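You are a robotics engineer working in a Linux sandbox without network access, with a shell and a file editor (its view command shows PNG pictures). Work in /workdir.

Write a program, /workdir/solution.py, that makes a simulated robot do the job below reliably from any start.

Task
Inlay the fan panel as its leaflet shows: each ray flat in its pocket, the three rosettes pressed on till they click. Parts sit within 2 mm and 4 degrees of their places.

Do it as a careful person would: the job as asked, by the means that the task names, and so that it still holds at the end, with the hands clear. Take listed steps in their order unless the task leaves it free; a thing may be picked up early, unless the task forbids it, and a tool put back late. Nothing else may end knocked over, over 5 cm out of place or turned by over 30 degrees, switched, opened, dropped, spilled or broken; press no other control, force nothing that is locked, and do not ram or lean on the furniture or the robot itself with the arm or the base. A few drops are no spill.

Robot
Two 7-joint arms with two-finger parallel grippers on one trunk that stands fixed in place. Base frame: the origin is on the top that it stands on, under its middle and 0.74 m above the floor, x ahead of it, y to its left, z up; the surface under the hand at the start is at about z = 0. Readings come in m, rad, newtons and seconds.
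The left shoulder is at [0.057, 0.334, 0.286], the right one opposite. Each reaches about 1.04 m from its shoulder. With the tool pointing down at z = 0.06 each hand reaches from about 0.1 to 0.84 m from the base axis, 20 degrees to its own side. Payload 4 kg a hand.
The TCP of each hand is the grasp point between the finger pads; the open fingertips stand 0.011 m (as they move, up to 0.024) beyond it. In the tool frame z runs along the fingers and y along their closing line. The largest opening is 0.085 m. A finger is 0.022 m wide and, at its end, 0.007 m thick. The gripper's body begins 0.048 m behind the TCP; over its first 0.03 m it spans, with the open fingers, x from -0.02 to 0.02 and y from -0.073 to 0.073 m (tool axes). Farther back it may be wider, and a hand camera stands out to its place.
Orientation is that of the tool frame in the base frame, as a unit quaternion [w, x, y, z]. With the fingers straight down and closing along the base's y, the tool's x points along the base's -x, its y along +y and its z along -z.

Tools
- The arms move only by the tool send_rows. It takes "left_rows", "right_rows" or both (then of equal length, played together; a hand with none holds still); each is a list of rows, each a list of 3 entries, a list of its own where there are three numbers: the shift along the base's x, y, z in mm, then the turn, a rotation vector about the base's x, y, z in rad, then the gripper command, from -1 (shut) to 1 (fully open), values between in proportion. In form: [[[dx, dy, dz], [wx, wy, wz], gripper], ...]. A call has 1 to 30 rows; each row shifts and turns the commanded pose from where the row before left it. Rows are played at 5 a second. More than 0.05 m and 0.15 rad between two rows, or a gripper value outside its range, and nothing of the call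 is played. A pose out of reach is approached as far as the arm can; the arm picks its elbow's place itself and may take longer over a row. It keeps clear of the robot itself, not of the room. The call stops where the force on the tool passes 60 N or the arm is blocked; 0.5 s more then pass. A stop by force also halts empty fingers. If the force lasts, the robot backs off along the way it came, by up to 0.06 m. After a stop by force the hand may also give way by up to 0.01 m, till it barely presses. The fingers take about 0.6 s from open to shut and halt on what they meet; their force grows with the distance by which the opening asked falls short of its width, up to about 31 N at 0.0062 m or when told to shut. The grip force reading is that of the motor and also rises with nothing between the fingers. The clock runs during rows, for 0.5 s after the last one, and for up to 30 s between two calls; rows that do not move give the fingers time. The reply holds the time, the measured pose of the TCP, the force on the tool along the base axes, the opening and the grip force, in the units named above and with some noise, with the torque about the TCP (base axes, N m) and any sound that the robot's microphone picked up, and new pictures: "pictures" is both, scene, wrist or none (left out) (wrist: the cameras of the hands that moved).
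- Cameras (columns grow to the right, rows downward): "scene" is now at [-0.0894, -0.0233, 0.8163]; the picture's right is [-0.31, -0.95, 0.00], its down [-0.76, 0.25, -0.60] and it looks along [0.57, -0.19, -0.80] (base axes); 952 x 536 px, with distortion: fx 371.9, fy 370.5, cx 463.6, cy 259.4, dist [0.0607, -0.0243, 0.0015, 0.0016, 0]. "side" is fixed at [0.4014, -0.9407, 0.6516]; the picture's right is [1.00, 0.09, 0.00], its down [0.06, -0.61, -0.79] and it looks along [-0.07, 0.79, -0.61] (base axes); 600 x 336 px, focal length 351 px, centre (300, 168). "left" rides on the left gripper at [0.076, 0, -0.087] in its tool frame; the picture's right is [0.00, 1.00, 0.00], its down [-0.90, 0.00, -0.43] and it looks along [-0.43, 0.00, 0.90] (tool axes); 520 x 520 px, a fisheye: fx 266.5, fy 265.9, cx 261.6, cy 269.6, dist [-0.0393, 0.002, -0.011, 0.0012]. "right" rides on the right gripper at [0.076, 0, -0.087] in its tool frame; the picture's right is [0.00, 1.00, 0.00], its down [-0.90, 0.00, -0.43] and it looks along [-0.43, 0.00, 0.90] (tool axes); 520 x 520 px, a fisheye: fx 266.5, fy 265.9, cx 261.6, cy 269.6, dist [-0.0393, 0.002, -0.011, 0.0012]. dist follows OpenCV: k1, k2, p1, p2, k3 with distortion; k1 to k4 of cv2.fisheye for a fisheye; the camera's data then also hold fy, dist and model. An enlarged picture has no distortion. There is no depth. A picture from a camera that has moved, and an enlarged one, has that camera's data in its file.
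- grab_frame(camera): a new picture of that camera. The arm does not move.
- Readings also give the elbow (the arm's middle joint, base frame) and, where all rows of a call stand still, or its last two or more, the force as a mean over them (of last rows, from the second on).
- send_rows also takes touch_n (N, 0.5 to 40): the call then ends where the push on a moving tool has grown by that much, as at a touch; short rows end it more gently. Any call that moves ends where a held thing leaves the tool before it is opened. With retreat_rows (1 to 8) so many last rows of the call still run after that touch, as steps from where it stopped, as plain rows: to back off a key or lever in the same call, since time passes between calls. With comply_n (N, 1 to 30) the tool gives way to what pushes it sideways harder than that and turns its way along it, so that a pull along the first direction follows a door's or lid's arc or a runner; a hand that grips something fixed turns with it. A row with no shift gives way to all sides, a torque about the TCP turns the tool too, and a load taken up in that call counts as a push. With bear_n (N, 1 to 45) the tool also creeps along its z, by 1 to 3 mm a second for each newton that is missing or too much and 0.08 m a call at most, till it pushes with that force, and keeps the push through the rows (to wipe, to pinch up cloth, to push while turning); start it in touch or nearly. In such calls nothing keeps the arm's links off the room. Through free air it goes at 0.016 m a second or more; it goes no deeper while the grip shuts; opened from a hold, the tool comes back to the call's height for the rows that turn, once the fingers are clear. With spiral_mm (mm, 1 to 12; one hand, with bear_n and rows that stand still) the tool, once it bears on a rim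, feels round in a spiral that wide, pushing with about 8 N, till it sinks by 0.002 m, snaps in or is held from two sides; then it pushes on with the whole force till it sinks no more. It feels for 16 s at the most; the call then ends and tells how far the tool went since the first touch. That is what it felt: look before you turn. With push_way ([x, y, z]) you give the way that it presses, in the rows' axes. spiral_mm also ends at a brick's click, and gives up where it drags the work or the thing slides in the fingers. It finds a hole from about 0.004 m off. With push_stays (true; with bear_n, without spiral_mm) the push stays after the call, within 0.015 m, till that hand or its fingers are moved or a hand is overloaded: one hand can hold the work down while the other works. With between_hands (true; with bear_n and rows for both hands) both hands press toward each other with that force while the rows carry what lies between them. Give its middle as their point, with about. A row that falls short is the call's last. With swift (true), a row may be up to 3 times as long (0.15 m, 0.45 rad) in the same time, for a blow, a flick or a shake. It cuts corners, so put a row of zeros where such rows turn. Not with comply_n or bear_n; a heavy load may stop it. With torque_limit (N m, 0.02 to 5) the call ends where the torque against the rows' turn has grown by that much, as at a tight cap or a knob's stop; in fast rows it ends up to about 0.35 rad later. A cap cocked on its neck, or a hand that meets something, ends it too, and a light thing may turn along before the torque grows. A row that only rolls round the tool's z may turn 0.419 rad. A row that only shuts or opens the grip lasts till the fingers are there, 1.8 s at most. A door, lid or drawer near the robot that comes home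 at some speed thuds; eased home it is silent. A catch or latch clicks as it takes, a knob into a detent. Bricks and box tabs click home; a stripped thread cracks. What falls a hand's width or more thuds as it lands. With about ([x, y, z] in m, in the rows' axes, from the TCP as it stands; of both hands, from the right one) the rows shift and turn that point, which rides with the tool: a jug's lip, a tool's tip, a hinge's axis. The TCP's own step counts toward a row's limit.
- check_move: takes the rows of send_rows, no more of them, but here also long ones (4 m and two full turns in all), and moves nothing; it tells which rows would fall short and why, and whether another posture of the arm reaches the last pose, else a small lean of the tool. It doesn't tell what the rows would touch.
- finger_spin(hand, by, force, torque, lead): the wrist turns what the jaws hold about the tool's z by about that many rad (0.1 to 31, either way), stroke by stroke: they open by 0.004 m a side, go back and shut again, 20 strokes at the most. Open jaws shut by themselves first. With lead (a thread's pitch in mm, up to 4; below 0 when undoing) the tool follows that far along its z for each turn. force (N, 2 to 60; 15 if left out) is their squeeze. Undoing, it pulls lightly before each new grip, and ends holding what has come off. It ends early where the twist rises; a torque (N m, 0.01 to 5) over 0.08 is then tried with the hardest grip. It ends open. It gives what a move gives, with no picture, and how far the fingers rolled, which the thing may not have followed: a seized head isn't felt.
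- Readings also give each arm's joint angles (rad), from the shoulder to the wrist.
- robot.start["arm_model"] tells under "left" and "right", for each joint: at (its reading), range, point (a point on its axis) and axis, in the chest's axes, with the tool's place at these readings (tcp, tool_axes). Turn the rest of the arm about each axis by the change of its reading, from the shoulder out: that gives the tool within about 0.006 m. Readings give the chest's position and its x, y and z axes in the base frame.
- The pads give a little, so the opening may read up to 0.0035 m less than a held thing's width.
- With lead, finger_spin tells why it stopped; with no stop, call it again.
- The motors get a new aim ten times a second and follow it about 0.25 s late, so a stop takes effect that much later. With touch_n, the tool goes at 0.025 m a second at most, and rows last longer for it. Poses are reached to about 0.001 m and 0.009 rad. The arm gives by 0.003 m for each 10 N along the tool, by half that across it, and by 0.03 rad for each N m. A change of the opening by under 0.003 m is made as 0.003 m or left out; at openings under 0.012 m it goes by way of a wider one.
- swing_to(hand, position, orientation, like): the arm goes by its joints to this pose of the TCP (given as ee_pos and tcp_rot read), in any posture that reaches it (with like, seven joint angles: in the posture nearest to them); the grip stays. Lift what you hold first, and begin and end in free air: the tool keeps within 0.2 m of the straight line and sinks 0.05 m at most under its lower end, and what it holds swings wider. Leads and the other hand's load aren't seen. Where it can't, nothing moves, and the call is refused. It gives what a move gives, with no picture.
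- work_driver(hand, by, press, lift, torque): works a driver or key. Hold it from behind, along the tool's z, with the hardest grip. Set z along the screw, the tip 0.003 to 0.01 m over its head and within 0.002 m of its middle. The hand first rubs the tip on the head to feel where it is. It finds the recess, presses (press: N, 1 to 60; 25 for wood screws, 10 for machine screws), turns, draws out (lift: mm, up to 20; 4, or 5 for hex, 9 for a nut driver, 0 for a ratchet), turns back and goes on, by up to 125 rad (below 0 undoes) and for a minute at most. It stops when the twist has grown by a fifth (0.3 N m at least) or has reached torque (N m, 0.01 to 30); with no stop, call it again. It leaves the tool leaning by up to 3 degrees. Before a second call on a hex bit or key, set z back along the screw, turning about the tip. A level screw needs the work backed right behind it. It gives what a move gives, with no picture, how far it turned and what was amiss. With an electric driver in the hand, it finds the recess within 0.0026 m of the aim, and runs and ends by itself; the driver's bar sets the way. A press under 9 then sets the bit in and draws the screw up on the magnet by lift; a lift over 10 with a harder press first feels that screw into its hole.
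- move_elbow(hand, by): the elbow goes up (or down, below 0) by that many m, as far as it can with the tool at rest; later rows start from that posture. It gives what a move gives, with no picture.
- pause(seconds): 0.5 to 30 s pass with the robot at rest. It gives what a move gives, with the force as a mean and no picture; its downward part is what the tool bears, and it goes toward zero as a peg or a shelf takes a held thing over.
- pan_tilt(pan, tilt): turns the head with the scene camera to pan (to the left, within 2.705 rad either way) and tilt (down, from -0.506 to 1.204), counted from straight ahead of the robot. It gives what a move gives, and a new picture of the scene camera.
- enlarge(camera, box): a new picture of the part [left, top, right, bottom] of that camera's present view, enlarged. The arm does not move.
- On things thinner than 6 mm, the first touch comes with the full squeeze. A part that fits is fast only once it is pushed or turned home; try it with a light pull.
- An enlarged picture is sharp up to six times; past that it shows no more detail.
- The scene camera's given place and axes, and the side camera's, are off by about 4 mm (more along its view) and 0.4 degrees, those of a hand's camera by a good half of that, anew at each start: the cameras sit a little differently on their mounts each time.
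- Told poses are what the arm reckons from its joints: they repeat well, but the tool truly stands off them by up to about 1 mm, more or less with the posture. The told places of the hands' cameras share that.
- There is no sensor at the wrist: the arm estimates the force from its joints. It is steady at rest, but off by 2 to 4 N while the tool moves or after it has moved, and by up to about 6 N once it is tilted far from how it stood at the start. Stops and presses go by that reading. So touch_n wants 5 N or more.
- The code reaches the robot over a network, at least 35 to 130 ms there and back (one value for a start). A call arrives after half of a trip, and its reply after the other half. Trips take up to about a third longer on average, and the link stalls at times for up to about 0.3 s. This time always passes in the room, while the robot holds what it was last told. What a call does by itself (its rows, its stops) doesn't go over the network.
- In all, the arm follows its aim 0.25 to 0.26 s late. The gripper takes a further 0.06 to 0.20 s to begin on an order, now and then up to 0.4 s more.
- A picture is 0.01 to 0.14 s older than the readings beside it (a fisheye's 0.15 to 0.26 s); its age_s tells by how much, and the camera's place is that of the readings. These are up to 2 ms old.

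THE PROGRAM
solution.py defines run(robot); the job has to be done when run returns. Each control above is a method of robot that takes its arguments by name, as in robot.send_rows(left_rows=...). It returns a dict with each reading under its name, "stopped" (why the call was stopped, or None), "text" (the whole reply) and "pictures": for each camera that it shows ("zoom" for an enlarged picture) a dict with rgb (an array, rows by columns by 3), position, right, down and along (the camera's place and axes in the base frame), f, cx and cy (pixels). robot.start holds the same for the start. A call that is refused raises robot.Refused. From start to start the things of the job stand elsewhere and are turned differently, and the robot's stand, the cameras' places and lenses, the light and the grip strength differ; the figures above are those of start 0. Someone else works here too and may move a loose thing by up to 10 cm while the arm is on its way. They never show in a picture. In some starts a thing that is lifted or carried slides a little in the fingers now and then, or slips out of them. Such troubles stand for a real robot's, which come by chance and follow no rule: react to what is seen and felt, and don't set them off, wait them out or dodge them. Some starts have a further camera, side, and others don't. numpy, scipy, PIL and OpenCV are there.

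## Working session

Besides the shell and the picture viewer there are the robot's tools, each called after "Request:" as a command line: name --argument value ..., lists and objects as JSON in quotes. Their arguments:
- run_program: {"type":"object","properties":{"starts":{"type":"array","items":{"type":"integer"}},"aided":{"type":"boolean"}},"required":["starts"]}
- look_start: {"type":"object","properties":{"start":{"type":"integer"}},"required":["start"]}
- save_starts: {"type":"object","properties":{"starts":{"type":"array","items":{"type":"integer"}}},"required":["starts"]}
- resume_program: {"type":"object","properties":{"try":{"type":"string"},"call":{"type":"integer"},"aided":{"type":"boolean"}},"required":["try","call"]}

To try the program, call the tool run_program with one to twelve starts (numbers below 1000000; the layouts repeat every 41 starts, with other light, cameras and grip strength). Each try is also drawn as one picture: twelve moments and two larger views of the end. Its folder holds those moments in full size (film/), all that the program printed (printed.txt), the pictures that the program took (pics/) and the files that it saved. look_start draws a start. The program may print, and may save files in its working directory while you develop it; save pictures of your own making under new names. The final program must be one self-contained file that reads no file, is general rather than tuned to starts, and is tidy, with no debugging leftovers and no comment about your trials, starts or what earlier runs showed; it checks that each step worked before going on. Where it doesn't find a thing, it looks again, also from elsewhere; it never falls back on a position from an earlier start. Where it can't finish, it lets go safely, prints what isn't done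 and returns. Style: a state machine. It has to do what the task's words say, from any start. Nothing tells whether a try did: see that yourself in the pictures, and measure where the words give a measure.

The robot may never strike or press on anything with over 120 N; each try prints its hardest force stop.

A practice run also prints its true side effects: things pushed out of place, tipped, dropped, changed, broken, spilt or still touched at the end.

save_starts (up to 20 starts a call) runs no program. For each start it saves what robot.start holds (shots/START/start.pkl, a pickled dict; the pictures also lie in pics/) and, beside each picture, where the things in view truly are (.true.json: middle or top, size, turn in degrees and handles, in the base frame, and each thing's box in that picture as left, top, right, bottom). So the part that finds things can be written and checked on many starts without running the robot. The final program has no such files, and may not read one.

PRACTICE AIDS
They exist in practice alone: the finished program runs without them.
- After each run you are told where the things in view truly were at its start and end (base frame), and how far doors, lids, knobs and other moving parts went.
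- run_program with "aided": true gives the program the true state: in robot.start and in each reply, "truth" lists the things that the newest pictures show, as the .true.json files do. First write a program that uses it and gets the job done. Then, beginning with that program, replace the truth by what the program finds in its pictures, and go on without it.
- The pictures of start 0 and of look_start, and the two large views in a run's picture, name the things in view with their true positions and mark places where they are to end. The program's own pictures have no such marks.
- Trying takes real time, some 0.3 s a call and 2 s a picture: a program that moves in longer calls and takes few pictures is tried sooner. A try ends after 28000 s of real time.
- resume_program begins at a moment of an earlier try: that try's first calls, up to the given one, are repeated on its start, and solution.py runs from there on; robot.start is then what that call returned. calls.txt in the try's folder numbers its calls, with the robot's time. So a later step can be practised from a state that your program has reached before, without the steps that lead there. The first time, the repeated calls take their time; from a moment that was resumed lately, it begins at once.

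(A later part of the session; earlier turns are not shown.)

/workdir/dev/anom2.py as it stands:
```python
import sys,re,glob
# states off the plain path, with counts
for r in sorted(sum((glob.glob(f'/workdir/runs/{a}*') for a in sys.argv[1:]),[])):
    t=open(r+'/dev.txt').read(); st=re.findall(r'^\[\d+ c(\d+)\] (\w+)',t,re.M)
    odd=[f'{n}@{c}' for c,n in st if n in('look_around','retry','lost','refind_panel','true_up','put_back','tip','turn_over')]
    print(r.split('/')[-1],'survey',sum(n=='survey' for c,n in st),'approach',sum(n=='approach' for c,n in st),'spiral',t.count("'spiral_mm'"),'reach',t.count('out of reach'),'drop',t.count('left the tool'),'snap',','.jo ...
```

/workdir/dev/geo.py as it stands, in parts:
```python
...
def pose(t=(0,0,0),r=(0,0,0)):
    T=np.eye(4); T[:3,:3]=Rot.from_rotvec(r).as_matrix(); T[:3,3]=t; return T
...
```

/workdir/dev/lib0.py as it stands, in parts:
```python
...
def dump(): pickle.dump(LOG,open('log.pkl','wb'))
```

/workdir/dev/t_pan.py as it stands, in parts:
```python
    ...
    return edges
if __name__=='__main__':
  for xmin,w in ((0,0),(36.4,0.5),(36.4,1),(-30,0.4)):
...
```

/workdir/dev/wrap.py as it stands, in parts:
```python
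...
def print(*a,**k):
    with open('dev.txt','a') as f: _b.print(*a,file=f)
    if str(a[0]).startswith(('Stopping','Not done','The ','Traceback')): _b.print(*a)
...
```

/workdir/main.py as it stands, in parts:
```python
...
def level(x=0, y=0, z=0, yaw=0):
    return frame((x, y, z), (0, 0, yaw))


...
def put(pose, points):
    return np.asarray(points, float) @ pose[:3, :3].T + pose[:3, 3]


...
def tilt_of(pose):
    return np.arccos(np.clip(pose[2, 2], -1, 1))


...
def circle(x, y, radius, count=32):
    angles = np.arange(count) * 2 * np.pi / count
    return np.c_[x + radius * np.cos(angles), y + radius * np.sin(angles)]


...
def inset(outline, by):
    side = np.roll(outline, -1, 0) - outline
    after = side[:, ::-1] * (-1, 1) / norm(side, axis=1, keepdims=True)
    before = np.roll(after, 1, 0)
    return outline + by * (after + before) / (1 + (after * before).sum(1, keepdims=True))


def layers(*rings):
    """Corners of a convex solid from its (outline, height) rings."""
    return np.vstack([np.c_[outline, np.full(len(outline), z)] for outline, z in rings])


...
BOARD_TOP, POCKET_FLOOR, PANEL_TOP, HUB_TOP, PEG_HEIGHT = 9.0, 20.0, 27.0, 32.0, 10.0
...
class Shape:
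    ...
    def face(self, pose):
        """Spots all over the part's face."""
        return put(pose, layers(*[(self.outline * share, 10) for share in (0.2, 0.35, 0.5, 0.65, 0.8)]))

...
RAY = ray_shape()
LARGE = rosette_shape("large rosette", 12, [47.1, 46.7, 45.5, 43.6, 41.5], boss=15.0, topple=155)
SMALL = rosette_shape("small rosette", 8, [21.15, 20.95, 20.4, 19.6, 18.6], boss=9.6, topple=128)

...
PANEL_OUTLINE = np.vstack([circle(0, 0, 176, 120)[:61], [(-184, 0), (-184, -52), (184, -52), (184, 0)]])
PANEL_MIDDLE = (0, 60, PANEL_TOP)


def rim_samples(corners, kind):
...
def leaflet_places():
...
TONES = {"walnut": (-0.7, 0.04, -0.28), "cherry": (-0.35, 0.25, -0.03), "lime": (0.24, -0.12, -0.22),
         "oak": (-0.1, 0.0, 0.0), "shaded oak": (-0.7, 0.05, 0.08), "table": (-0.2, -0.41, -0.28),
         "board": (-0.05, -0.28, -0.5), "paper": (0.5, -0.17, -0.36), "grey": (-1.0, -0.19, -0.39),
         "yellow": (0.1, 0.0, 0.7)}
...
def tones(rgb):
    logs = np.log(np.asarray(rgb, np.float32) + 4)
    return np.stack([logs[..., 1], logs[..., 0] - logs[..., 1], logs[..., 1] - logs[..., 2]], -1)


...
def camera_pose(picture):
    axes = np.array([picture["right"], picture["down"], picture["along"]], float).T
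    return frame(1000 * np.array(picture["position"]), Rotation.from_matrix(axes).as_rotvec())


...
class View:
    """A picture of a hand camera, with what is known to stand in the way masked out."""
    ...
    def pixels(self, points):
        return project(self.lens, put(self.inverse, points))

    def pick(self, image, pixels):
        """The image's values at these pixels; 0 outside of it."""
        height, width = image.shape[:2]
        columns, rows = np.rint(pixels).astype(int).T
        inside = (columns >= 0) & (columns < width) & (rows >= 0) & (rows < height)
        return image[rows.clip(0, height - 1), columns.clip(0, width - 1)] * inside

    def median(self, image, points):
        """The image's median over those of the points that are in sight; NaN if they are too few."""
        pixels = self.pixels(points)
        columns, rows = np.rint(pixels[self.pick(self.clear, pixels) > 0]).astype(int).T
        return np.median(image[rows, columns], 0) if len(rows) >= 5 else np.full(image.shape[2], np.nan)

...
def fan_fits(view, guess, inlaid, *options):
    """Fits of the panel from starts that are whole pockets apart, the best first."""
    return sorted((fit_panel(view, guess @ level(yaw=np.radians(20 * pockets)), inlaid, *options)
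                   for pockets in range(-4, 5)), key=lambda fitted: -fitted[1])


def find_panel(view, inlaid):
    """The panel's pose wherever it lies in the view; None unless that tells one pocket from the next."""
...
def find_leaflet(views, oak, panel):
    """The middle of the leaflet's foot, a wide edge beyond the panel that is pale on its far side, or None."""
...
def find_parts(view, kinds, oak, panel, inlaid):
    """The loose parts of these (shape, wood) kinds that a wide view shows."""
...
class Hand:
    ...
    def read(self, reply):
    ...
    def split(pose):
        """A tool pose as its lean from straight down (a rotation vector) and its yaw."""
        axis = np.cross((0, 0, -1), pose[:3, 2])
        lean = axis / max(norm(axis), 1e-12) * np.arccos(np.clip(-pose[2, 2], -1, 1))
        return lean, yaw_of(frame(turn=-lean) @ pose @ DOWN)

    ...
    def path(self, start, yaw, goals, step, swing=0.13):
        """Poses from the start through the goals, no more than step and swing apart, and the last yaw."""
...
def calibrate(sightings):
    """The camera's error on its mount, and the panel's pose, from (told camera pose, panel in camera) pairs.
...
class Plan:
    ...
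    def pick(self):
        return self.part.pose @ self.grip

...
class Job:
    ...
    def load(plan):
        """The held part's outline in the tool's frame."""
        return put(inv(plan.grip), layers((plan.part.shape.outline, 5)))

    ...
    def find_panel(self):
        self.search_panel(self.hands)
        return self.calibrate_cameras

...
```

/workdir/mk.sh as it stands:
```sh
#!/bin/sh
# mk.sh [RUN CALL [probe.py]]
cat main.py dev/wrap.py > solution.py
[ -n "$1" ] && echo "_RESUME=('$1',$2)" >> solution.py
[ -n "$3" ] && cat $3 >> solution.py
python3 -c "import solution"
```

```bash
cd /workdir && python3 dev/anom2.py 050; grep -n "parts\|calib \|survey" runs/050_start203/dev.txt | cut -c1-260; python3 - <<'EOF'
import pickle
L=pickle.load(open('runs/050_start203/log.pkl','rb'))
seen=set()
for e in L:
    h=e['hand']
    if h['oak'] is not None and h['name'] not in seen: seen.add(h['name']); print(h['name'],h['oak'])
EOF
cat dev/t_recall.py; cat dev/rec.sh
```

```text
050_start203 survey 1 approach 14 spiral 0 reach 0 drop 0 snap 30,22,18 look_around@100 retry@243
8:    calib [ 0.29  2.94 -4.57 -0.26  0.12 -0.08] [249.7, 14.5, 0.0, -0.0, -0.0, -91.4] 0.78
12:    calib [ 0.57  2.76 -1.93 -0.12  0.06  0.08] [248.1, 14.1, 0.0, -0.0, -0.0, -91.5] 0.69
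13:[53 c18] survey leaflet [522.1   5.9   0. ]
14:    #7 parts [('wr', 355, 291, 0.96), ('wr', 485, 320, 0.98), ('wr', 355, 291, 0.98), ('lr', 295, 290, 0.98), ('lr', 418, 290, 0.7), ('cr', 235, 291, 0.99), ('ws', 413, 407, 0.92), ('ws', 255, 411, 0.98)]
15:    #8 parts [('wr', 485, 319, 0.97), ('wr', 355, 291, 0.98), ('lr', 415, 290, 0.98), ('lr', 297, 289, 0.7), ('cr', 234, 290, 0.85), ('ws', 254, 411, 0.89), ('ws', 412, 407, 0.97)]
16:    #9 parts [('wr', 386, -283, 0.91), ('lr', 245, -283, 0.98), ('lr', 491, -346, 0.69), ('cr', 316, -283, 0.98), ('cr', 316, -282, 0.98), ('cl', 305, -443, 1.0)]
17:    #10 parts [('wr', 386, -284, 0.99), ('wr', 385, -284, 0.99), ('lr', 500, -345, 0.98), ('lr', 250, -291, 0.73), ('cr', 316, -283, 0.82), ('cl', 304, -443, 1.0)]
97:    #35 parts [('lr', 294, 289, 0.99), ('lr', 415, 289, 0.99), ('cr', 234, 289, 0.84), ('wr', 347, 346, 0.98), ('ws', 413, 406, 0.99), ('ws', 254, 410, 0.96)]
left [4.7361984  0.23326159 0.47351837]
right [4.7706847  0.15415049 0.3844118 ]
import sys; sys.path.insert(0,'/workdir')
import pickle, numpy as np, cv2, time
cv2.setNumThreads(1)
exec(open(sys.argv[1]).read())
def mkview(e):
    v=View.__new__(View); v.lens=dict(e['lens']); v.rgb=cv2.imdecode(e['png'],1); v.lens['rgb']=v.rgb
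    v.clear=cv2.imdecode(e['clear'],0); v.pose=e['cam']; v.inverse=inv(v.pose); v.told=camera_pose(v.lens)
    v.colours=cv2.GaussianBlur(v.rgb.astype(np.float32) @ OPPONENT.T, (0, 0), 0.8)
    v.hues = cv2.GaussianBlur(np.ascontiguousarray(tones(v.rgb)[..., 1:]), (0, 0), 1.1)
    return v
kinds={(p.shape,p.wood):None for p in leaflet_places()}
NAME=lambda sh,w: f'{w} ray' if sh is RAY else sh.name
S=pickle.load(open('tmp/wide.pkl','rb')); k,m=map(int,sys.argv[3].split('/')) if len(sys.argv)>3 else (0,1)
only=sys.argv[4] if len(sys.argv)>4 else None
if only: kinds={q:None for q in kinds if q[1] in only}
R=[]; FP=[]; t0=time.time()
for e in S[k::m]:
    v=mkview(e); oak=e['hand']['oak']; parts=find_parts(v,kinds,oak,e['panel'],[]); used=set()
    rgb,valid,places=v.from_above(BOARD_TOP+11)
    for sh,w in kinds:
        for t in e['hand']['truth']:
            if t['name']!=NAME(sh,w): continue
            c=1000*np.array(t['centre']); pose=level(*c[:2],c[2]-11.5,np.radians(t['yaw']))
            hit=[p for p in parts if (p.shape,p.wood)==(sh,w) and norm(put(p.pose,(0,0,11.5))[:2]-c[:2])<15]; used|={id(p) for p in hit}
            vis=(v.pick(v.clear,v.pixels(put(pose,layers((sh.outline,10)))))>0).mean()
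            if vis<0.85 or (norm(places[...,:2]-c[:2],axis=-1).min()>3) or np.abs(c[:2]-v.pose[:2,3]).max()>0.85*(v.pose[2,3]-20): continue
            b=max(hit,key=lambda p:p.support) if hit else None
            R.append((e['run'],e['n'],t['name'],c[:2].round().tolist(),b.support if b else 0,None if not b else (norm(put(b.pose,(0,0,11.5))[:2]-c[:2]),np.degrees(tilt_of(b.pose))-t['tilt'],np.degrees(wrap(yaw_of(b.pose)-yaw_of(pose),2*np.pi/sh.petals)))))
    FP+=[(e['run'],e['n'],p.wood,p.shape.name,p.pose[:3,3].round().tolist(),round(p.support,2)) for p in parts if id(p) not in used]
pickle.dump((R,FP,(time.time()-t0)/len(S[k::m])),open(f'tmp/rec_{sys.argv[2]}_{k}.pkl','wb'))
#!/bin/bash
export OMP_NUM_THREADS=1 OPENBLAS_NUM_THREADS=1
python3 dev/t_recall.py $1 $2 0/2 $3 & python3 dev/t_recall.py $1 $2 1/2 $3; wait
python3 - $2 <<'P'
import pickle,sys,numpy as np
D=[pickle.load(open(f'tmp/rec_{sys.argv[1]}_{k}.pkl','rb')) for k in (0,1)]; R=D[0][0]+D[1][0]; FP=D[0][1]+D[1][1]
for n in sorted({r[2] for r in R}):
    q=[r for r in R if r[2]==n]; h=[r for r in q if r[4]]; E=np.array([r[5] for r in h])
    print(n,len(h),'/',len(q),'sup %.2f'%np.mean([r[4] for r in h]),'xy>6:',(E[:,0]>6).sum(),'tilt>15:',(abs(E[:,1])>15).sum(),'yaw>10:',(abs(E[:,2])>10).sum())
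print('FP',len(FP),sorted(FP)[:25],'t %.1f'%D[0][2])
print('miss',sorted((r[0],r[1],r[2][:2],r[3]) for r in R if not r[4])[:40])
P
```

```bash
cd /workdir && cat runs/049_start203/pics/039_right.json | head -c 900; echo; sed -n 1,45p runs/049_start203/calls.txt | tr '\n' ';'; python3 - <<'EOF'
import cv2, numpy as np
P='runs/049_start203/pics/'
ims=[cv2.imread(P+n+'.png') for n in ['006_right','039_right','042_right','288_right','312_right','319_right']]
cv2.imwrite('v.png',np.vstack([np.hstack(ims[:3]),np.hstack(ims[3:])]))
EOF
```

```text
{"position": [0.2443, -0.3123, 0.3263], "right": [0.539, 0.8423, 0.0026], "down": [0.7596, -0.4875, 0.4305], "along": [0.3639, -0.2301, -0.9026], "f": 266.5, "cx": 261.6, "cy": 269.6, "fy": 265.9, "dist": [-0.0393, 0.002, -0.011, 0.0012], "model": "fisheye", "age_s": 0.201}
1 0.2 s grab_frame;2 5.0 s send_rows;3 7.9 s swing_to;4 9.5 s send_rows;5 9.6 s grab_frame;6 15.1 s send_rows;7 15.2 s grab_frame;8 20.6 s send_rows;9 20.7 s grab_frame;10 27.8 s send_rows;11 32.3 s swing_to;12 37.1 s send_rows;13 41.7 s send_rows;14 41.9 s grab_frame;15 47.5 s send_rows;16 47.6 s grab_frame;17 52.9 s send_rows;18 53.0 s grab_frame;19 57.0 s send_rows;20 61.6 s send_rows;21 61.7 s grab_frame;22 69.7 s send_rows;23 69.8 s grab_frame;24 77.0 s send_rows;25 80.7 s swing_to;26 82.0 s send_rows;27 86.8 s send_rows;28 86.9 s grab_frame;29 91.2 s send_rows;30 91.3 s grab_frame;31 96.6 s send_rows;32 98.0 s swing_to;33 98.1 s check_move;34 100.7 s send_rows;35 100.8 s enlarge;36 102.7 s send_rows;37 102.8 s enlarge;38 103.2 s check_move;39 104.4 s send_rows;40 105.7 s send_rows;41 106.9 s send_rows;42 108.3 s send_rows;43 110.2 s send_rows;44 111.8 s send_rows;45 111.9 s enlarge;
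```

View /workdir/v.png

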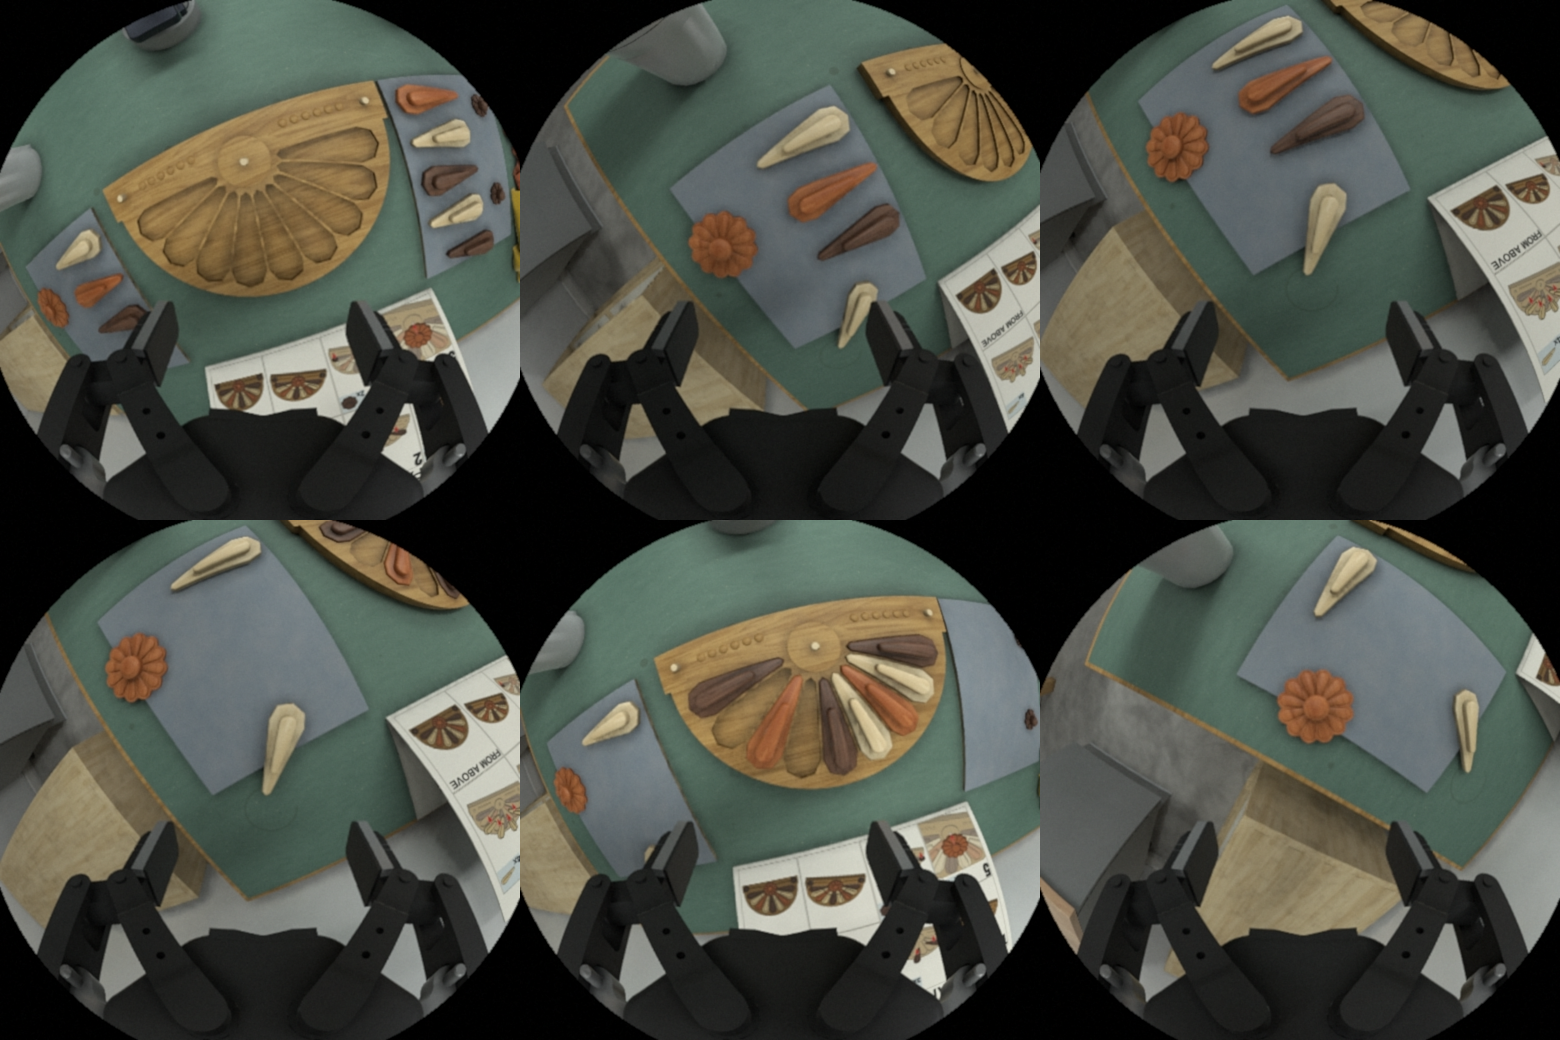

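```bash
cd /workdir && sed -n 238,335p runs/049_start203/calls.txt | tr '\n' ';' ; echo; cat > dev/replay.py <<'EOF'
import sys, json, pickle, glob, numpy as np, cv2
from types import SimpleNamespace as NS
cv2.setNumThreads(1)
exec(open('main.py').read())
P=sys.argv[1]+'/pics/'
def pic(n):
    d=json.load(open(P+n+'.json')); d['rgb']=cv2.imread(P+n+'.png')[...,::-1].copy(); return d
MOUNT=np.eye(4); MOUNT[:3,:3]=Rotation.from_matrix(np.array([[0,1,0],[-0.9023,0,-0.4311],[-0.4311,0,0.9023]]).T).as_matrix(); MOUNT[:3,3]=(76,0,-87)
def view(n,err=np.eye(4),opening=85):
    d=pic(n); return View(d,NS(camera_error=err,pose=camera_pose(d)@inv(MOUNT),opening=opening))
def calib(first,names):
    panel=find_panel(view(names[0]),()); views=[view(n) for n in names]; S=[]
    for v in views:
        p,s=fan_fits(v,panel,(),(20,20,8,.02,.02,.1),(8,6,4,2,2))[0]; S.append((v.told,v.inverse@p))
    err,panel,m=calibrate(S)
    border = put(panel, layers((inset(PANEL_OUTLINE[:61], 7)[2:-2], PANEL_TOP)))
    oak=views[0].median(tones(views[0].rgb),border)
    print('calib',err[:3,3].round(2),m,'oak',oak,'leaflet',find_leaflet([view(first)]+views,oak,panel))
    return err,panel,oak
if __name__=='__main__':
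    err,panel,oak=calib('000_right',['006_right','009_right','012_right'])
    kinds={(p.shape,p.wood):None for p in leaflet_places()}
    for n in ['039_right','042_right','288_right','312_right','319_right']:
        print(n,[(q.wood[0]+q.shape.name[0],*q.pose[:3,3].round().astype(int).tolist(),round(float(q.support),2),round(np.degrees(tilt_of(q.pose)))) for q in find_parts(view(n,err),kinds,oak,panel,[])])
EOF
export OMP_NUM_THREADS=1 OPENBLAS_NUM_THREADS=1; python3 dev/replay.py runs/049_start203
```

```text
238 390.7 s grab_frame;239 391.8 s send_rows;240 393.4 s send_rows;241 394.9 s send_rows;242 396.3 s send_rows;243 397.3 s send_rows;244 399.1 s send_rows;245 400.2 s send_rows;246 402.0 s send_rows;247 406.0 s send_rows;248 406.1 s grab_frame;249 408.7 s send_rows;250 408.9 s grab_frame;251 412.9 s send_rows;252 416.0 s swing_to;253 417.9 s send_rows;254 420.1 s send_rows;255 420.3 s grab_frame;256 423.1 s send_rows;257 423.2 s grab_frame;258 426.4 s send_rows;259 429.2 s send_rows;260 429.3 s grab_frame;261 431.9 s send_rows;262 432.1 s grab_frame;263 436.0 s send_rows;264 436.1 s grab_frame;265 439.6 s send_rows;266 439.8 s grab_frame;267 443.0 s send_rows;268 443.1 s grab_frame;269 446.9 s send_rows;270 448.0 s swing_to;271 449.2 s send_rows;272 453.0 s send_rows;273 453.1 s grab_frame;274 456.4 s send_rows;275 456.5 s grab_frame;276 460.8 s send_rows;277 460.9 s grab_frame;278 464.0 s send_rows;279 464.1 s grab_frame;280 466.9 s send_rows;281 467.0 s grab_frame;282 469.1 s send_rows;283 471.4 s send_rows;284 471.5 s grab_frame;285 474.3 s send_rows;286 474.4 s grab_frame;287 478.8 s send_rows;288 478.9 s grab_frame;289 481.4 s send_rows;290 481.5 s grab_frame;291 484.7 s send_rows;292 484.9 s grab_frame;293 489.4 s send_rows;294 495.6 s swing_to;295 496.8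 s send_rows;296 500.6 s send_rows;297 500.7 s grab_frame;298 503.0 s send_rows;299 503.1 s grab_frame;300 507.6 s send_rows;301 507.8 s grab_frame;302 512.1 s send_rows;303 512.2 s grab_frame;304 515.6 s send_rows;305 515.8 s grab_frame;306 520.0 s send_rows;307 521.9 s swing_to;308 523.1 s send_rows;309 527.1 s send_rows;310 527.3 s grab_frame;311 530.2 s send_rows;312 530.4 s grab_frame;313 534.7 s send_rows;314 534.9 s grab_frame;315 537.7 s send_rows;316 537.8 s grab_frame;317 540.9 s send_rows;318 541.0 s grab_frame;319 544.5 s send_rows;320 545.7 s swing_to;321 547.0 s send_rows;322 550.8 s send_rows;323 550.9 s grab_frame;324 554.0 s send_rows;325 554.2 s grab_frame;326 558.5 s send_rows;327 558.6 s grab_frame;328 561.5 s send_rows;329 561.6 s grab_frame;330 565.6 s send_rows;331 565.7 s grab_frame;332 570.1 s send_rows;333 571.0 s swing_to;
calib [ 0.23  3.   -4.7 ] 0.9027593635471902 oak [4.7095304  0.11672449 0.35097694] leaflet [522.1   5.9   0. ]
039_right [('wr', 386, -283, 8, 0.95, 0), ('cr', 316, -283, 7, 0.98, 0), ('cl', 305, -443, 6, 1.0, 0)]
042_right [('wr', 386, -283, 10, 0.99, 0), ('cr', 316, -283, 8, 0.84, 11), ('cl', 304, -443, 6, 1.0, 0)]
288_right [('cl', 303, -443, 5, 1.0, 0)]
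312_right [('wr', 270, 113, 26, 0.68, 8), ('wr', 349, 12, 22, 0.85, 0), ('lr', 302, 103, 17, 0.97, 0), ('lr', 344, 48, 23, 0.93, 8), ('cr', 325, 71, 29, 0.82, 3), ('cr', 324, -51, 21, 0.94, 0)]
319_right [('cl', 305, -441, 7, 1.0, 0)]
```

```bash
cd /workdir && cat > tmp/a.py <<'EOF'
import sys; sys.argv=['x','runs/049_start203']
exec(open('dev/replay.py').read().split("if __name__")[0])
import os
for run in ('runs/049_start203','runs/050_start203'):
    P=run+'/pics/'
    names=sorted(os.path.basename(f)[:-4] for f in glob.glob(P+'*_right.png'))
    print(run,names[:8])
    err,panel,oak=calib(names[0],names[2:5])
    border = put(panel, layers((inset(PANEL_OUTLINE[:61], 7)[2:-2], PANEL_TOP)))
    for n in names[1:7]:
        v=view(n,err); T=tones(v.rgb)
        print(n,'oak',v.median(T,border).round(3),'lime1',(tones(v.median(v.rgb,RAY.face(level(245,-283,9,np.pi/2))))-oak).round(2),'lime2',(tones(v.median(v.rgb,RAY.face(level(499,-345,9,np.radians(134)))))-oak).round(2),
          'finger',np.median(T[440:480,240:280].reshape(-1,3),0).round(2), 'mean',v.rgb.reshape(-1,3).mean(0).round(1))
print(TONES['lime'],TONES['paper'],TONES['oak'])
EOF
export OMP_NUM_THREADS=1 OPENBLAS_NUM_THREADS=1; python3 tmp/a.py
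```

```text
runs/049_start203 ['000_right', '001_right', '006_right', '009_right', '012_right', '039_right', '042_right', '112_right']
calib [ 0.23  3.   -4.7 ] 0.9027593635471902 oak [4.7095304  0.11672449 0.35097694] leaflet [522.1   5.9   0. ]
001_right oak [4.883 0.211 0.471] lime1 [ 0.4  -0.03 -0.1 ] lime2 [ 0.25 -0.04 -0.08] finger [3.33 0.   0.07] mean [82.9 84.2 72.6]
006_right oak [4.804 0.221 0.485] lime1 [ 0.38 -0.03 -0.11] lime2 [nan nan nan] finger [ 3.43 -0.03  0.06] mean [80.6 81.7 69. ]
009_right oak [4.86  0.216 0.494] lime1 [ 0.44 -0.03 -0.1 ] lime2 [nan nan nan] finger [3.5  0.03 0.1 ] mean [81.5 80.5 65.8]
012_right oak [4.82  0.212 0.465] lime1 [ 0.33 -0.03 -0.11] lime2 [nan nan nan] finger [3.56 0.   0.06] mean [75.  75.8 64.3]
039_right oak [4.808 0.207 0.476] lime1 [ 0.37 -0.04 -0.11] lime2 [ 0.21 -0.05 -0.1 ] finger [ 3.26 -0.04  0.05] mean [68.4 70.7 62.3]
042_right oak [4.816 0.188 0.398] lime1 [ 0.29 -0.04 -0.1 ] lime2 [ 0.27 -0.04 -0.09] finger [ 3.37 -0.03  0.06] mean [70.1 72.2 64.7]
runs/050_start203 ['000_right', '001_right', '006_right', '009_right', '012_right', '039_right', '042_right', '091_right']
calib [ 0.28  2.93 -4.57] 0.7660980750239403 oak [4.7706847  0.15415049 0.3844118 ] leaflet [522.1   5.9   0. ]
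001_right oak [4.875 0.211 0.465] lime1 [ 0.34 -0.08 -0.14] lime2 [ 0.19 -0.08 -0.12] finger [3.33 0.   0.07] mean [82.9 84.2 72.6]
006_right oak [4.796 0.222 0.49 ] lime1 [ 0.32 -0.07 -0.14] lime2 [nan nan nan] finger [ 3.43 -0.03  0.06] mean [80.5 81.7 69. ]
009_right oak [4.852 0.22  0.493] lime1 [ 0.37 -0.06 -0.14] lime2 [nan nan nan] finger [3.5  0.03 0.1 ] mean [81.5 80.5 65.8]
012_right oak [4.836 0.214 0.463] lime1 [ 0.3  -0.07 -0.13] lime2 [nan nan nan] finger [3.56 0.   0.06] mean [75.  75.8 64.2]
039_right oak [4.812 0.215 0.471] lime1 [ 0.31 -0.07 -0.13] lime2 [ 0.15 -0.09 -0.13] finger [ 3.26 -0.04  0.05] mean [68.5 70.8 62.4]
042_right oak [4.804 0.193 0.409] lime1 [ 0.23 -0.09 -0.15] lime2 [ 0.22 -0.08 -0.12] finger [ 3.4  -0.03  0.04] mean [70.  72.2 64.6]
(0.24, -0.12, -0.22) (0.5, -0.17, -0.36) (-0.1, 0.0, 0.0)
```

```bash
cd /workdir && cat > dev/t_oak.py <<'EOF'
import sys, glob, pickle, numpy as np, cv2
cv2.setNumThreads(1)
exec(open('main.py').read())
def mkview(e):
    v=View.__new__(View); v.lens=dict(e['lens']); v.rgb=cv2.imdecode(e['png'],1)
    v.clear=cv2.imdecode(e['clear'],0); v.pose=e['cam']; v.inverse=inv(v.pose); return v
border=layers((inset(PANEL_OUTLINE[:61], 7)[2:-2], PANEL_TOP))
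OUT=[]; OAK={}
for f in sorted(glob.glob('runs/0[3-5]*/log.pkl')):
    try: L=pickle.load(open(f,'rb'))
    except Exception: continue
    run=f.split('/')[1]
    for hand in ('left','right'):
        C=[e for e in L if e['kind']=='panel' and e['state']=='calibrate_cameras' and e['hand']['name']==hand][-3:]
        old=next((e['hand']['oak'] for e in L if e['hand']['name']==hand and e['hand']['oak'] is not None),None)
        if len(C)<3 or old is None: continue
        each=np.array([(lambda v: v.median(tones(v.rgb),put(e['pose'],border)))(mkview(e)) for e in C]); new=np.nanmedian(each,0)
        OAK[run,hand]=(old,new,each)
        for e in L:
            if e['hand']['name']!=hand or not e['hand'].get('truth'): continue
            wide=e['kind']=='wide'; close=e['state']=='approach' and e['support']>0.8
            if not(wide or close): continue
            v=mkview(e)
            for t in e['hand']['truth']:
                sh=RAY if t['name'].endswith(' ray') else LARGE if t['name']=='large rosette' else SMALL if t['name']=='small rosette' else None
                if sh is None or t['tilt']>10: continue
                c=1000*np.array(t['centre']); pose=level(*c[:2],c[2]-11.5,np.radians(t['yaw']))
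                if close and norm(c-put(e['pose'],(0,0,11.5)))>10: continue
                if wide and (v.pick(v.clear,v.pixels(sh.face(pose)))>0).mean()<0.9: continue
                OUT.append((run,hand,t['name'],wide,tones(v.median(v.rgb,sh.face(pose)))))
pickle.dump((OAK,OUT),open('tmp/oak.pkl','wb'))
EOF
export OMP_NUM_THREADS=1 OPENBLAS_NUM_THREADS=1; time python3 dev/t_oak.py; python3 - <<'EOF'
import pickle, numpy as np
OAK,OUT=pickle.load(open('tmp/oak.pkl','rb')); print(len(OAK),len(OUT))
D=sorted(((np.abs((o-n)[1:]).sum(),k,(o-n).round(2)) for k,(o,n,e) in OAK.items()),key=lambda x:-x[0])
for d in D[:14]: print(round(d[0],3),*d[1:])
print('median',np.median([d[0] for d in D]))
for name in sorted({o[2] for o in OUT}):
  for wide in (True,False):
    q=[o for o in OUT if o[2]==name and o[3]==wide and np.isfinite(o[4]).all()]
    for j,lab in enumerate(('old','new')):
        T=np.array([o[4]-OAK[o[0],o[1]][j] for o in q])
        print(f'{name:14s}',"wide " if wide else 'close',lab,len(q),'med',np.median(T,0).round(2),'sd',T.std(0).round(3),'p0.5',np.percentile(T,0.5,0).round(2),'p99.5',np.percentile(T,99.5,0).round(2))
EOF
```

```text
152 4292
0.168 ('050_start203', 'right') [-0.07 -0.07 -0.1 ]
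0.129 ('041_start31', 'right') [-0.06 -0.04 -0.09]
0.063 ('039_start15', 'right') [-0.01 -0.02 -0.05]
0.059 ('040_start21', 'right') [-0.03 -0.01 -0.04]
0.055 ('041_start27', 'right') [-0.04 -0.01 -0.04]
0.044 ('047_start120', 'right') [ 0.02 -0.01 -0.03]
0.042 ('040_start22', 'left') [-0.02 -0.02 -0.02]
0.041 ('045_start104', 'right') [-0.02 -0.01 -0.03]
0.039 ('040_start23', 'right') [0.01 0.   0.04]
0.039 ('048_start129', 'right') [-0.03 -0.01 -0.03]
0.039 ('037_start10', 'left') [ 0.08 -0.01 -0.03]
0.038 ('042_start42', 'right') [ 0.1  -0.01 -0.02]
0.038 ('037_start9', 'left') [-0.04 -0.01 -0.03]
0.038 ('045_start101', 'right') [-0.08 -0.01 -0.03]
median 0.010272503
cherry ray     wide  old 418 med [-0.26  0.24 -0.04] sd [0.144 0.035 0.06 ] p0.5 [-0.67  0.13 -0.19] p99.5 [0.08 0.33 0.1 ]
cherry ray     wide  new 418 med [-0.26  0.24 -0.05] sd [0.143 0.034 0.06 ] p0.5 [-0.64  0.12 -0.19] p99.5 [0.07 0.33 0.1 ]
cherry ray     close old 323 med [-0.27  0.26 -0.02] sd [0.147 0.035 0.056] p0.5 [-0.76  0.16 -0.15] p99.5 [0.01 0.33 0.12]
cherry ray     close new 323 med [-0.26  0.26 -0.02] sd [0.145 0.035 0.057] p0.5 [-0.71  0.16 -0.16] p99.5 [0.03 0.33 0.12]
large rosette  wide  old 197 med [-0.43  0.27  0.01] sd [0.117 0.021 0.037] p0.5 [-0.76  0.18 -0.09] p99.5 [-0.18  0.32  0.12]
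large rosette  wide  new 197 med [-0.44  0.27  0.  ] sd [0.109 0.02  0.035] p0.5 [-0.73  0.18 -0.08] p99.5 [-0.17  0.32  0.11]
large rosette  close old 66 med [-0.38  0.26 -0.01] sd [0.114 0.026 0.051] p0.5 [-0.69  0.2  -0.12] p99.5 [-0.1   0.32  0.13]
large rosette  close new 66 med [-0.4   0.26 -0.03] sd [0.11  0.023 0.053] p0.5 [-0.67  0.2  -0.11] p99.5 [-0.13  0.3   0.14]
lime ray       wide  old 859 med [ 0.3  -0.13 -0.24] sd [0.131 0.03  0.041] p0.5 [-0.1  -0.22 -0.41] p99.5 [ 0.6  -0.08 -0.16]
lime ray       wide  new 859 med [ 0.31 -0.13 -0.24] sd [0.128 0.029 0.04 ] p0.5 [-0.06 -0.22 -0.42] p99.5 [ 0.59 -0.08 -0.17]
lime ray       close old 622 med [ 0.21 -0.12 -0.22] sd [0.144 0.019 0.032] p0.5 [-0.26 -0.21 -0.32] p99.5 [ 0.53 -0.06 -0.13]
lime ray       close new 622 med [ 0.22 -0.12 -0.23] sd [0.139 0.018 0.03 ] p0.5 [-0.25 -0.21 -0.32] p99.5 [ 0.54 -0.08 -0.16]
small rosette  wide  old 516 med [-0.71  0.02 -0.3 ] sd [0.162 0.024 0.034] p0.5 [-1.21 -0.04 -0.39] p99.5 [-0.38  0.09 -0.21]
small rosette  wide  new 516 med [-0.67  0.02 -0.3 ] sd [0.163 0.024 0.033] p0.5 [-1.23 -0.04 -0.4 ] p99.5 [-0.37  0.09 -0.2 ]
small rosette  close old 146 med [-0.81  0.04 -0.27] sd [0.125 0.02  0.028] p0.5 [-1.17 -0.02 -0.35] p99.5 [-0.52  0.09 -0.18]
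small rosette  close new 146 med [-0.79  0.04 -0.27] sd [0.119 0.019 0.026] p0.5 [-1.13 -0.02 -0.34] p99.5 [-0.51  0.09 -0.19]
walnut ray     wide  old 650 med [-0.54  0.03 -0.3 ] sd [0.151 0.035 0.04 ] p0.5 [-0.95 -0.06 -0.4 ] p99.5 [-0.2   0.13 -0.18]
walnut ray     wide  new 650 med [-0.52  0.03 -0.3 ] sd [0.15  0.034 0.038] p0.5 [-0.94 -0.05 -0.4 ] p99.5 [-0.18  0.12 -0.19]
walnut ray     close old 495 med [-0.62  0.03 -0.28] sd [0.164 0.032 0.034] p0.5 [-1.17 -0.06 -0.39] p99.5 [-0.22  0.14 -0.2 ]
walnut ray     close new 495 med [-0.6   0.03 -0.28] sd [0.166 0.032 0.033] p0.5 [-1.13 -0.06 -0.39] p99.5 [-0.24  0.14 -0.21]
real	0m37.725s
user	0m32.672s
sys	0m2.732s
```

```bash
cd /workdir && python3 - <<'EOF'
s=open('main.py').read()
old='''            border = put(panel, layers((inset(PANEL_OUTLINE[:61], 7)[2:-2], PANEL_TOP)))
            hand.oak = views[0].median(tones(views[0].rgb), border)
'''
new='''            hand.oak = np.nanmedian([view.median(tones(view.rgb), put(view.pose @ seen, PANEL_BORDER))
                                     for view, (_, seen) in zip(views, sightings)], 0)
'''
assert old in s; s=s.replace(old,new)
old='''PANEL_MIDDLE = (0, 60, PANEL_TOP)
'''
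new='''PANEL_MIDDLE = (0, 60, PANEL_TOP)
PANEL_BORDER = layers((circle(0, 0, 169, 120)[2:59], PANEL_TOP))        # bare oak between pockets and rim
'''
assert old in s; s=s.replace(old,new)
open('main.py','w').write(s)
s=open('dev/replay.py').read()
s=s.replace("    oak=views[0].median(tones(views[0].rgb),border)\n","    oak=np.nanmedian([v.median(tones(v.rgb),put(v.pose@q,PANEL_BORDER)) for v,(_,q) in zip(views,S)],0)\n")
open('dev/replay.py','w').write(s)
EOF
export OMP_NUM_THREADS=1 OPENBLAS_NUM_THREADS=1; python3 dev/replay.py runs/049_start203; grep -n "inset(" main.py; grep -n "views\b" main.py | sed -n 1,40p
```

```text
calib [ 0.23  3.   -4.7 ] 0.9027593635471902 oak [4.8202815  0.21461558 0.48424625] leaflet [525.1   5.9   0. ]
039_right [('wr', 386, -283, 8, 0.95, 0), ('lr', 246, -283, 7, 0.99, 0), ('lr', 492, -347, 32, 0.73, 140), ('cr', 316, -283, 7, 0.98, 0), ('cl', 305, -443, 6, 1.0, 0)]
042_right [('wr', 386, -283, 10, 0.99, 0), ('lr', 501, -345, 7, 0.99, 0), ('lr', 250, -289, 13, 0.63, 0), ('cr', 316, -283, 8, 0.84, 11), ('cl', 304, -443, 6, 1.0, 0)]
288_right [('lr', 500, -345, 7, 0.98, 0), ('lr', 249, -293, 10, 0.64, 1), ('cl', 303, -443, 5, 1.0, 0)]
312_right [('wr', 349, 12, 22, 0.85, 0), ('wr', 270, 113, 26, 0.68, 8), ('wr', 264, -82, 24, 0.95, 0), ('lr', 246, -282, 7, 0.82, 0), ('lr', 344, 48, 23, 0.93, 8), ('lr', 302, 103, 17, 0.96, 0), ('cr', 324, -51, 21, 0.94, 0), ('cr', 325, 71, 29, 0.82, 3)]
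319_right [('lr', 245, -281, 6, 0.99, 0), ('lr', 499, -345, 10, 0.71, 2), ('cl', 305, -441, 8, 1.0, 0)]
83:def inset(outline, by):
212:    plate = layers((inset(outline, 1.2), 0), (outline, 2), (outline, 10), (inset(outline, 1.6), 12))
486:def fit(views, edges, start, spread, reaches):
494:        found = [view.seek(pose, edges(view, pose), reach) for view in views]
506:        support = min(np.average((np.abs(offset - slopes @ step) < 0.9 * len(views)) & (strength > 2.5),
576:def find_leaflet(views, oak, panel):
581:    for view in views:
639:def fit_part(views, shape, guess, spread):
640:    """Pose and support of a part near the guess in close views; other tilts are tried if need be."""
641:    scale = views[0].lens["f"] / put(views[0].inverse, guess[:3, 3])[2]
643:    best = best_of(fit(views, shape.edges, guess, spread, reaches[first:]) for first in (3, 0))
648:        best = best_of([best, fit(views, shape.edges, start, spread, reaches)])
1195:                views, sightings = [], []
1200:                    views.append(hand.wide_view())
1202:                    panel, support = fan_fits(views[-1], self.panel, (), spread, reaches)[0]
1206:                    sightings.append((views[-1].told, views[-1].inverse @ panel))
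1212:                raise Stuck(f"the {hand.name} camera's views of the panel disagree")
1215:                                     for view, (_, seen) in zip(views, sightings)], 0)
1217:                self.leaflet = find_leaflet([hand.first_view] + views, hand.oak, panel)
1258:            views, pose = [], part.pose
1265:                found, support = either_way_up(partial(fit_part, views + [view], part.shape), part.shape, pose, LYING)
1267:                    views, pose = views + [view], found
1268:            if view not in views or wood_at(view, part.shape, pose, hand.oak) != part.wood:
```

```bash
cd /workdir && cp main.py dev/main_v9.py && ./mk.sh && df -h /workdir | tail -1
```

```text
/dev/vda        252G   14G   68G  17% /
```

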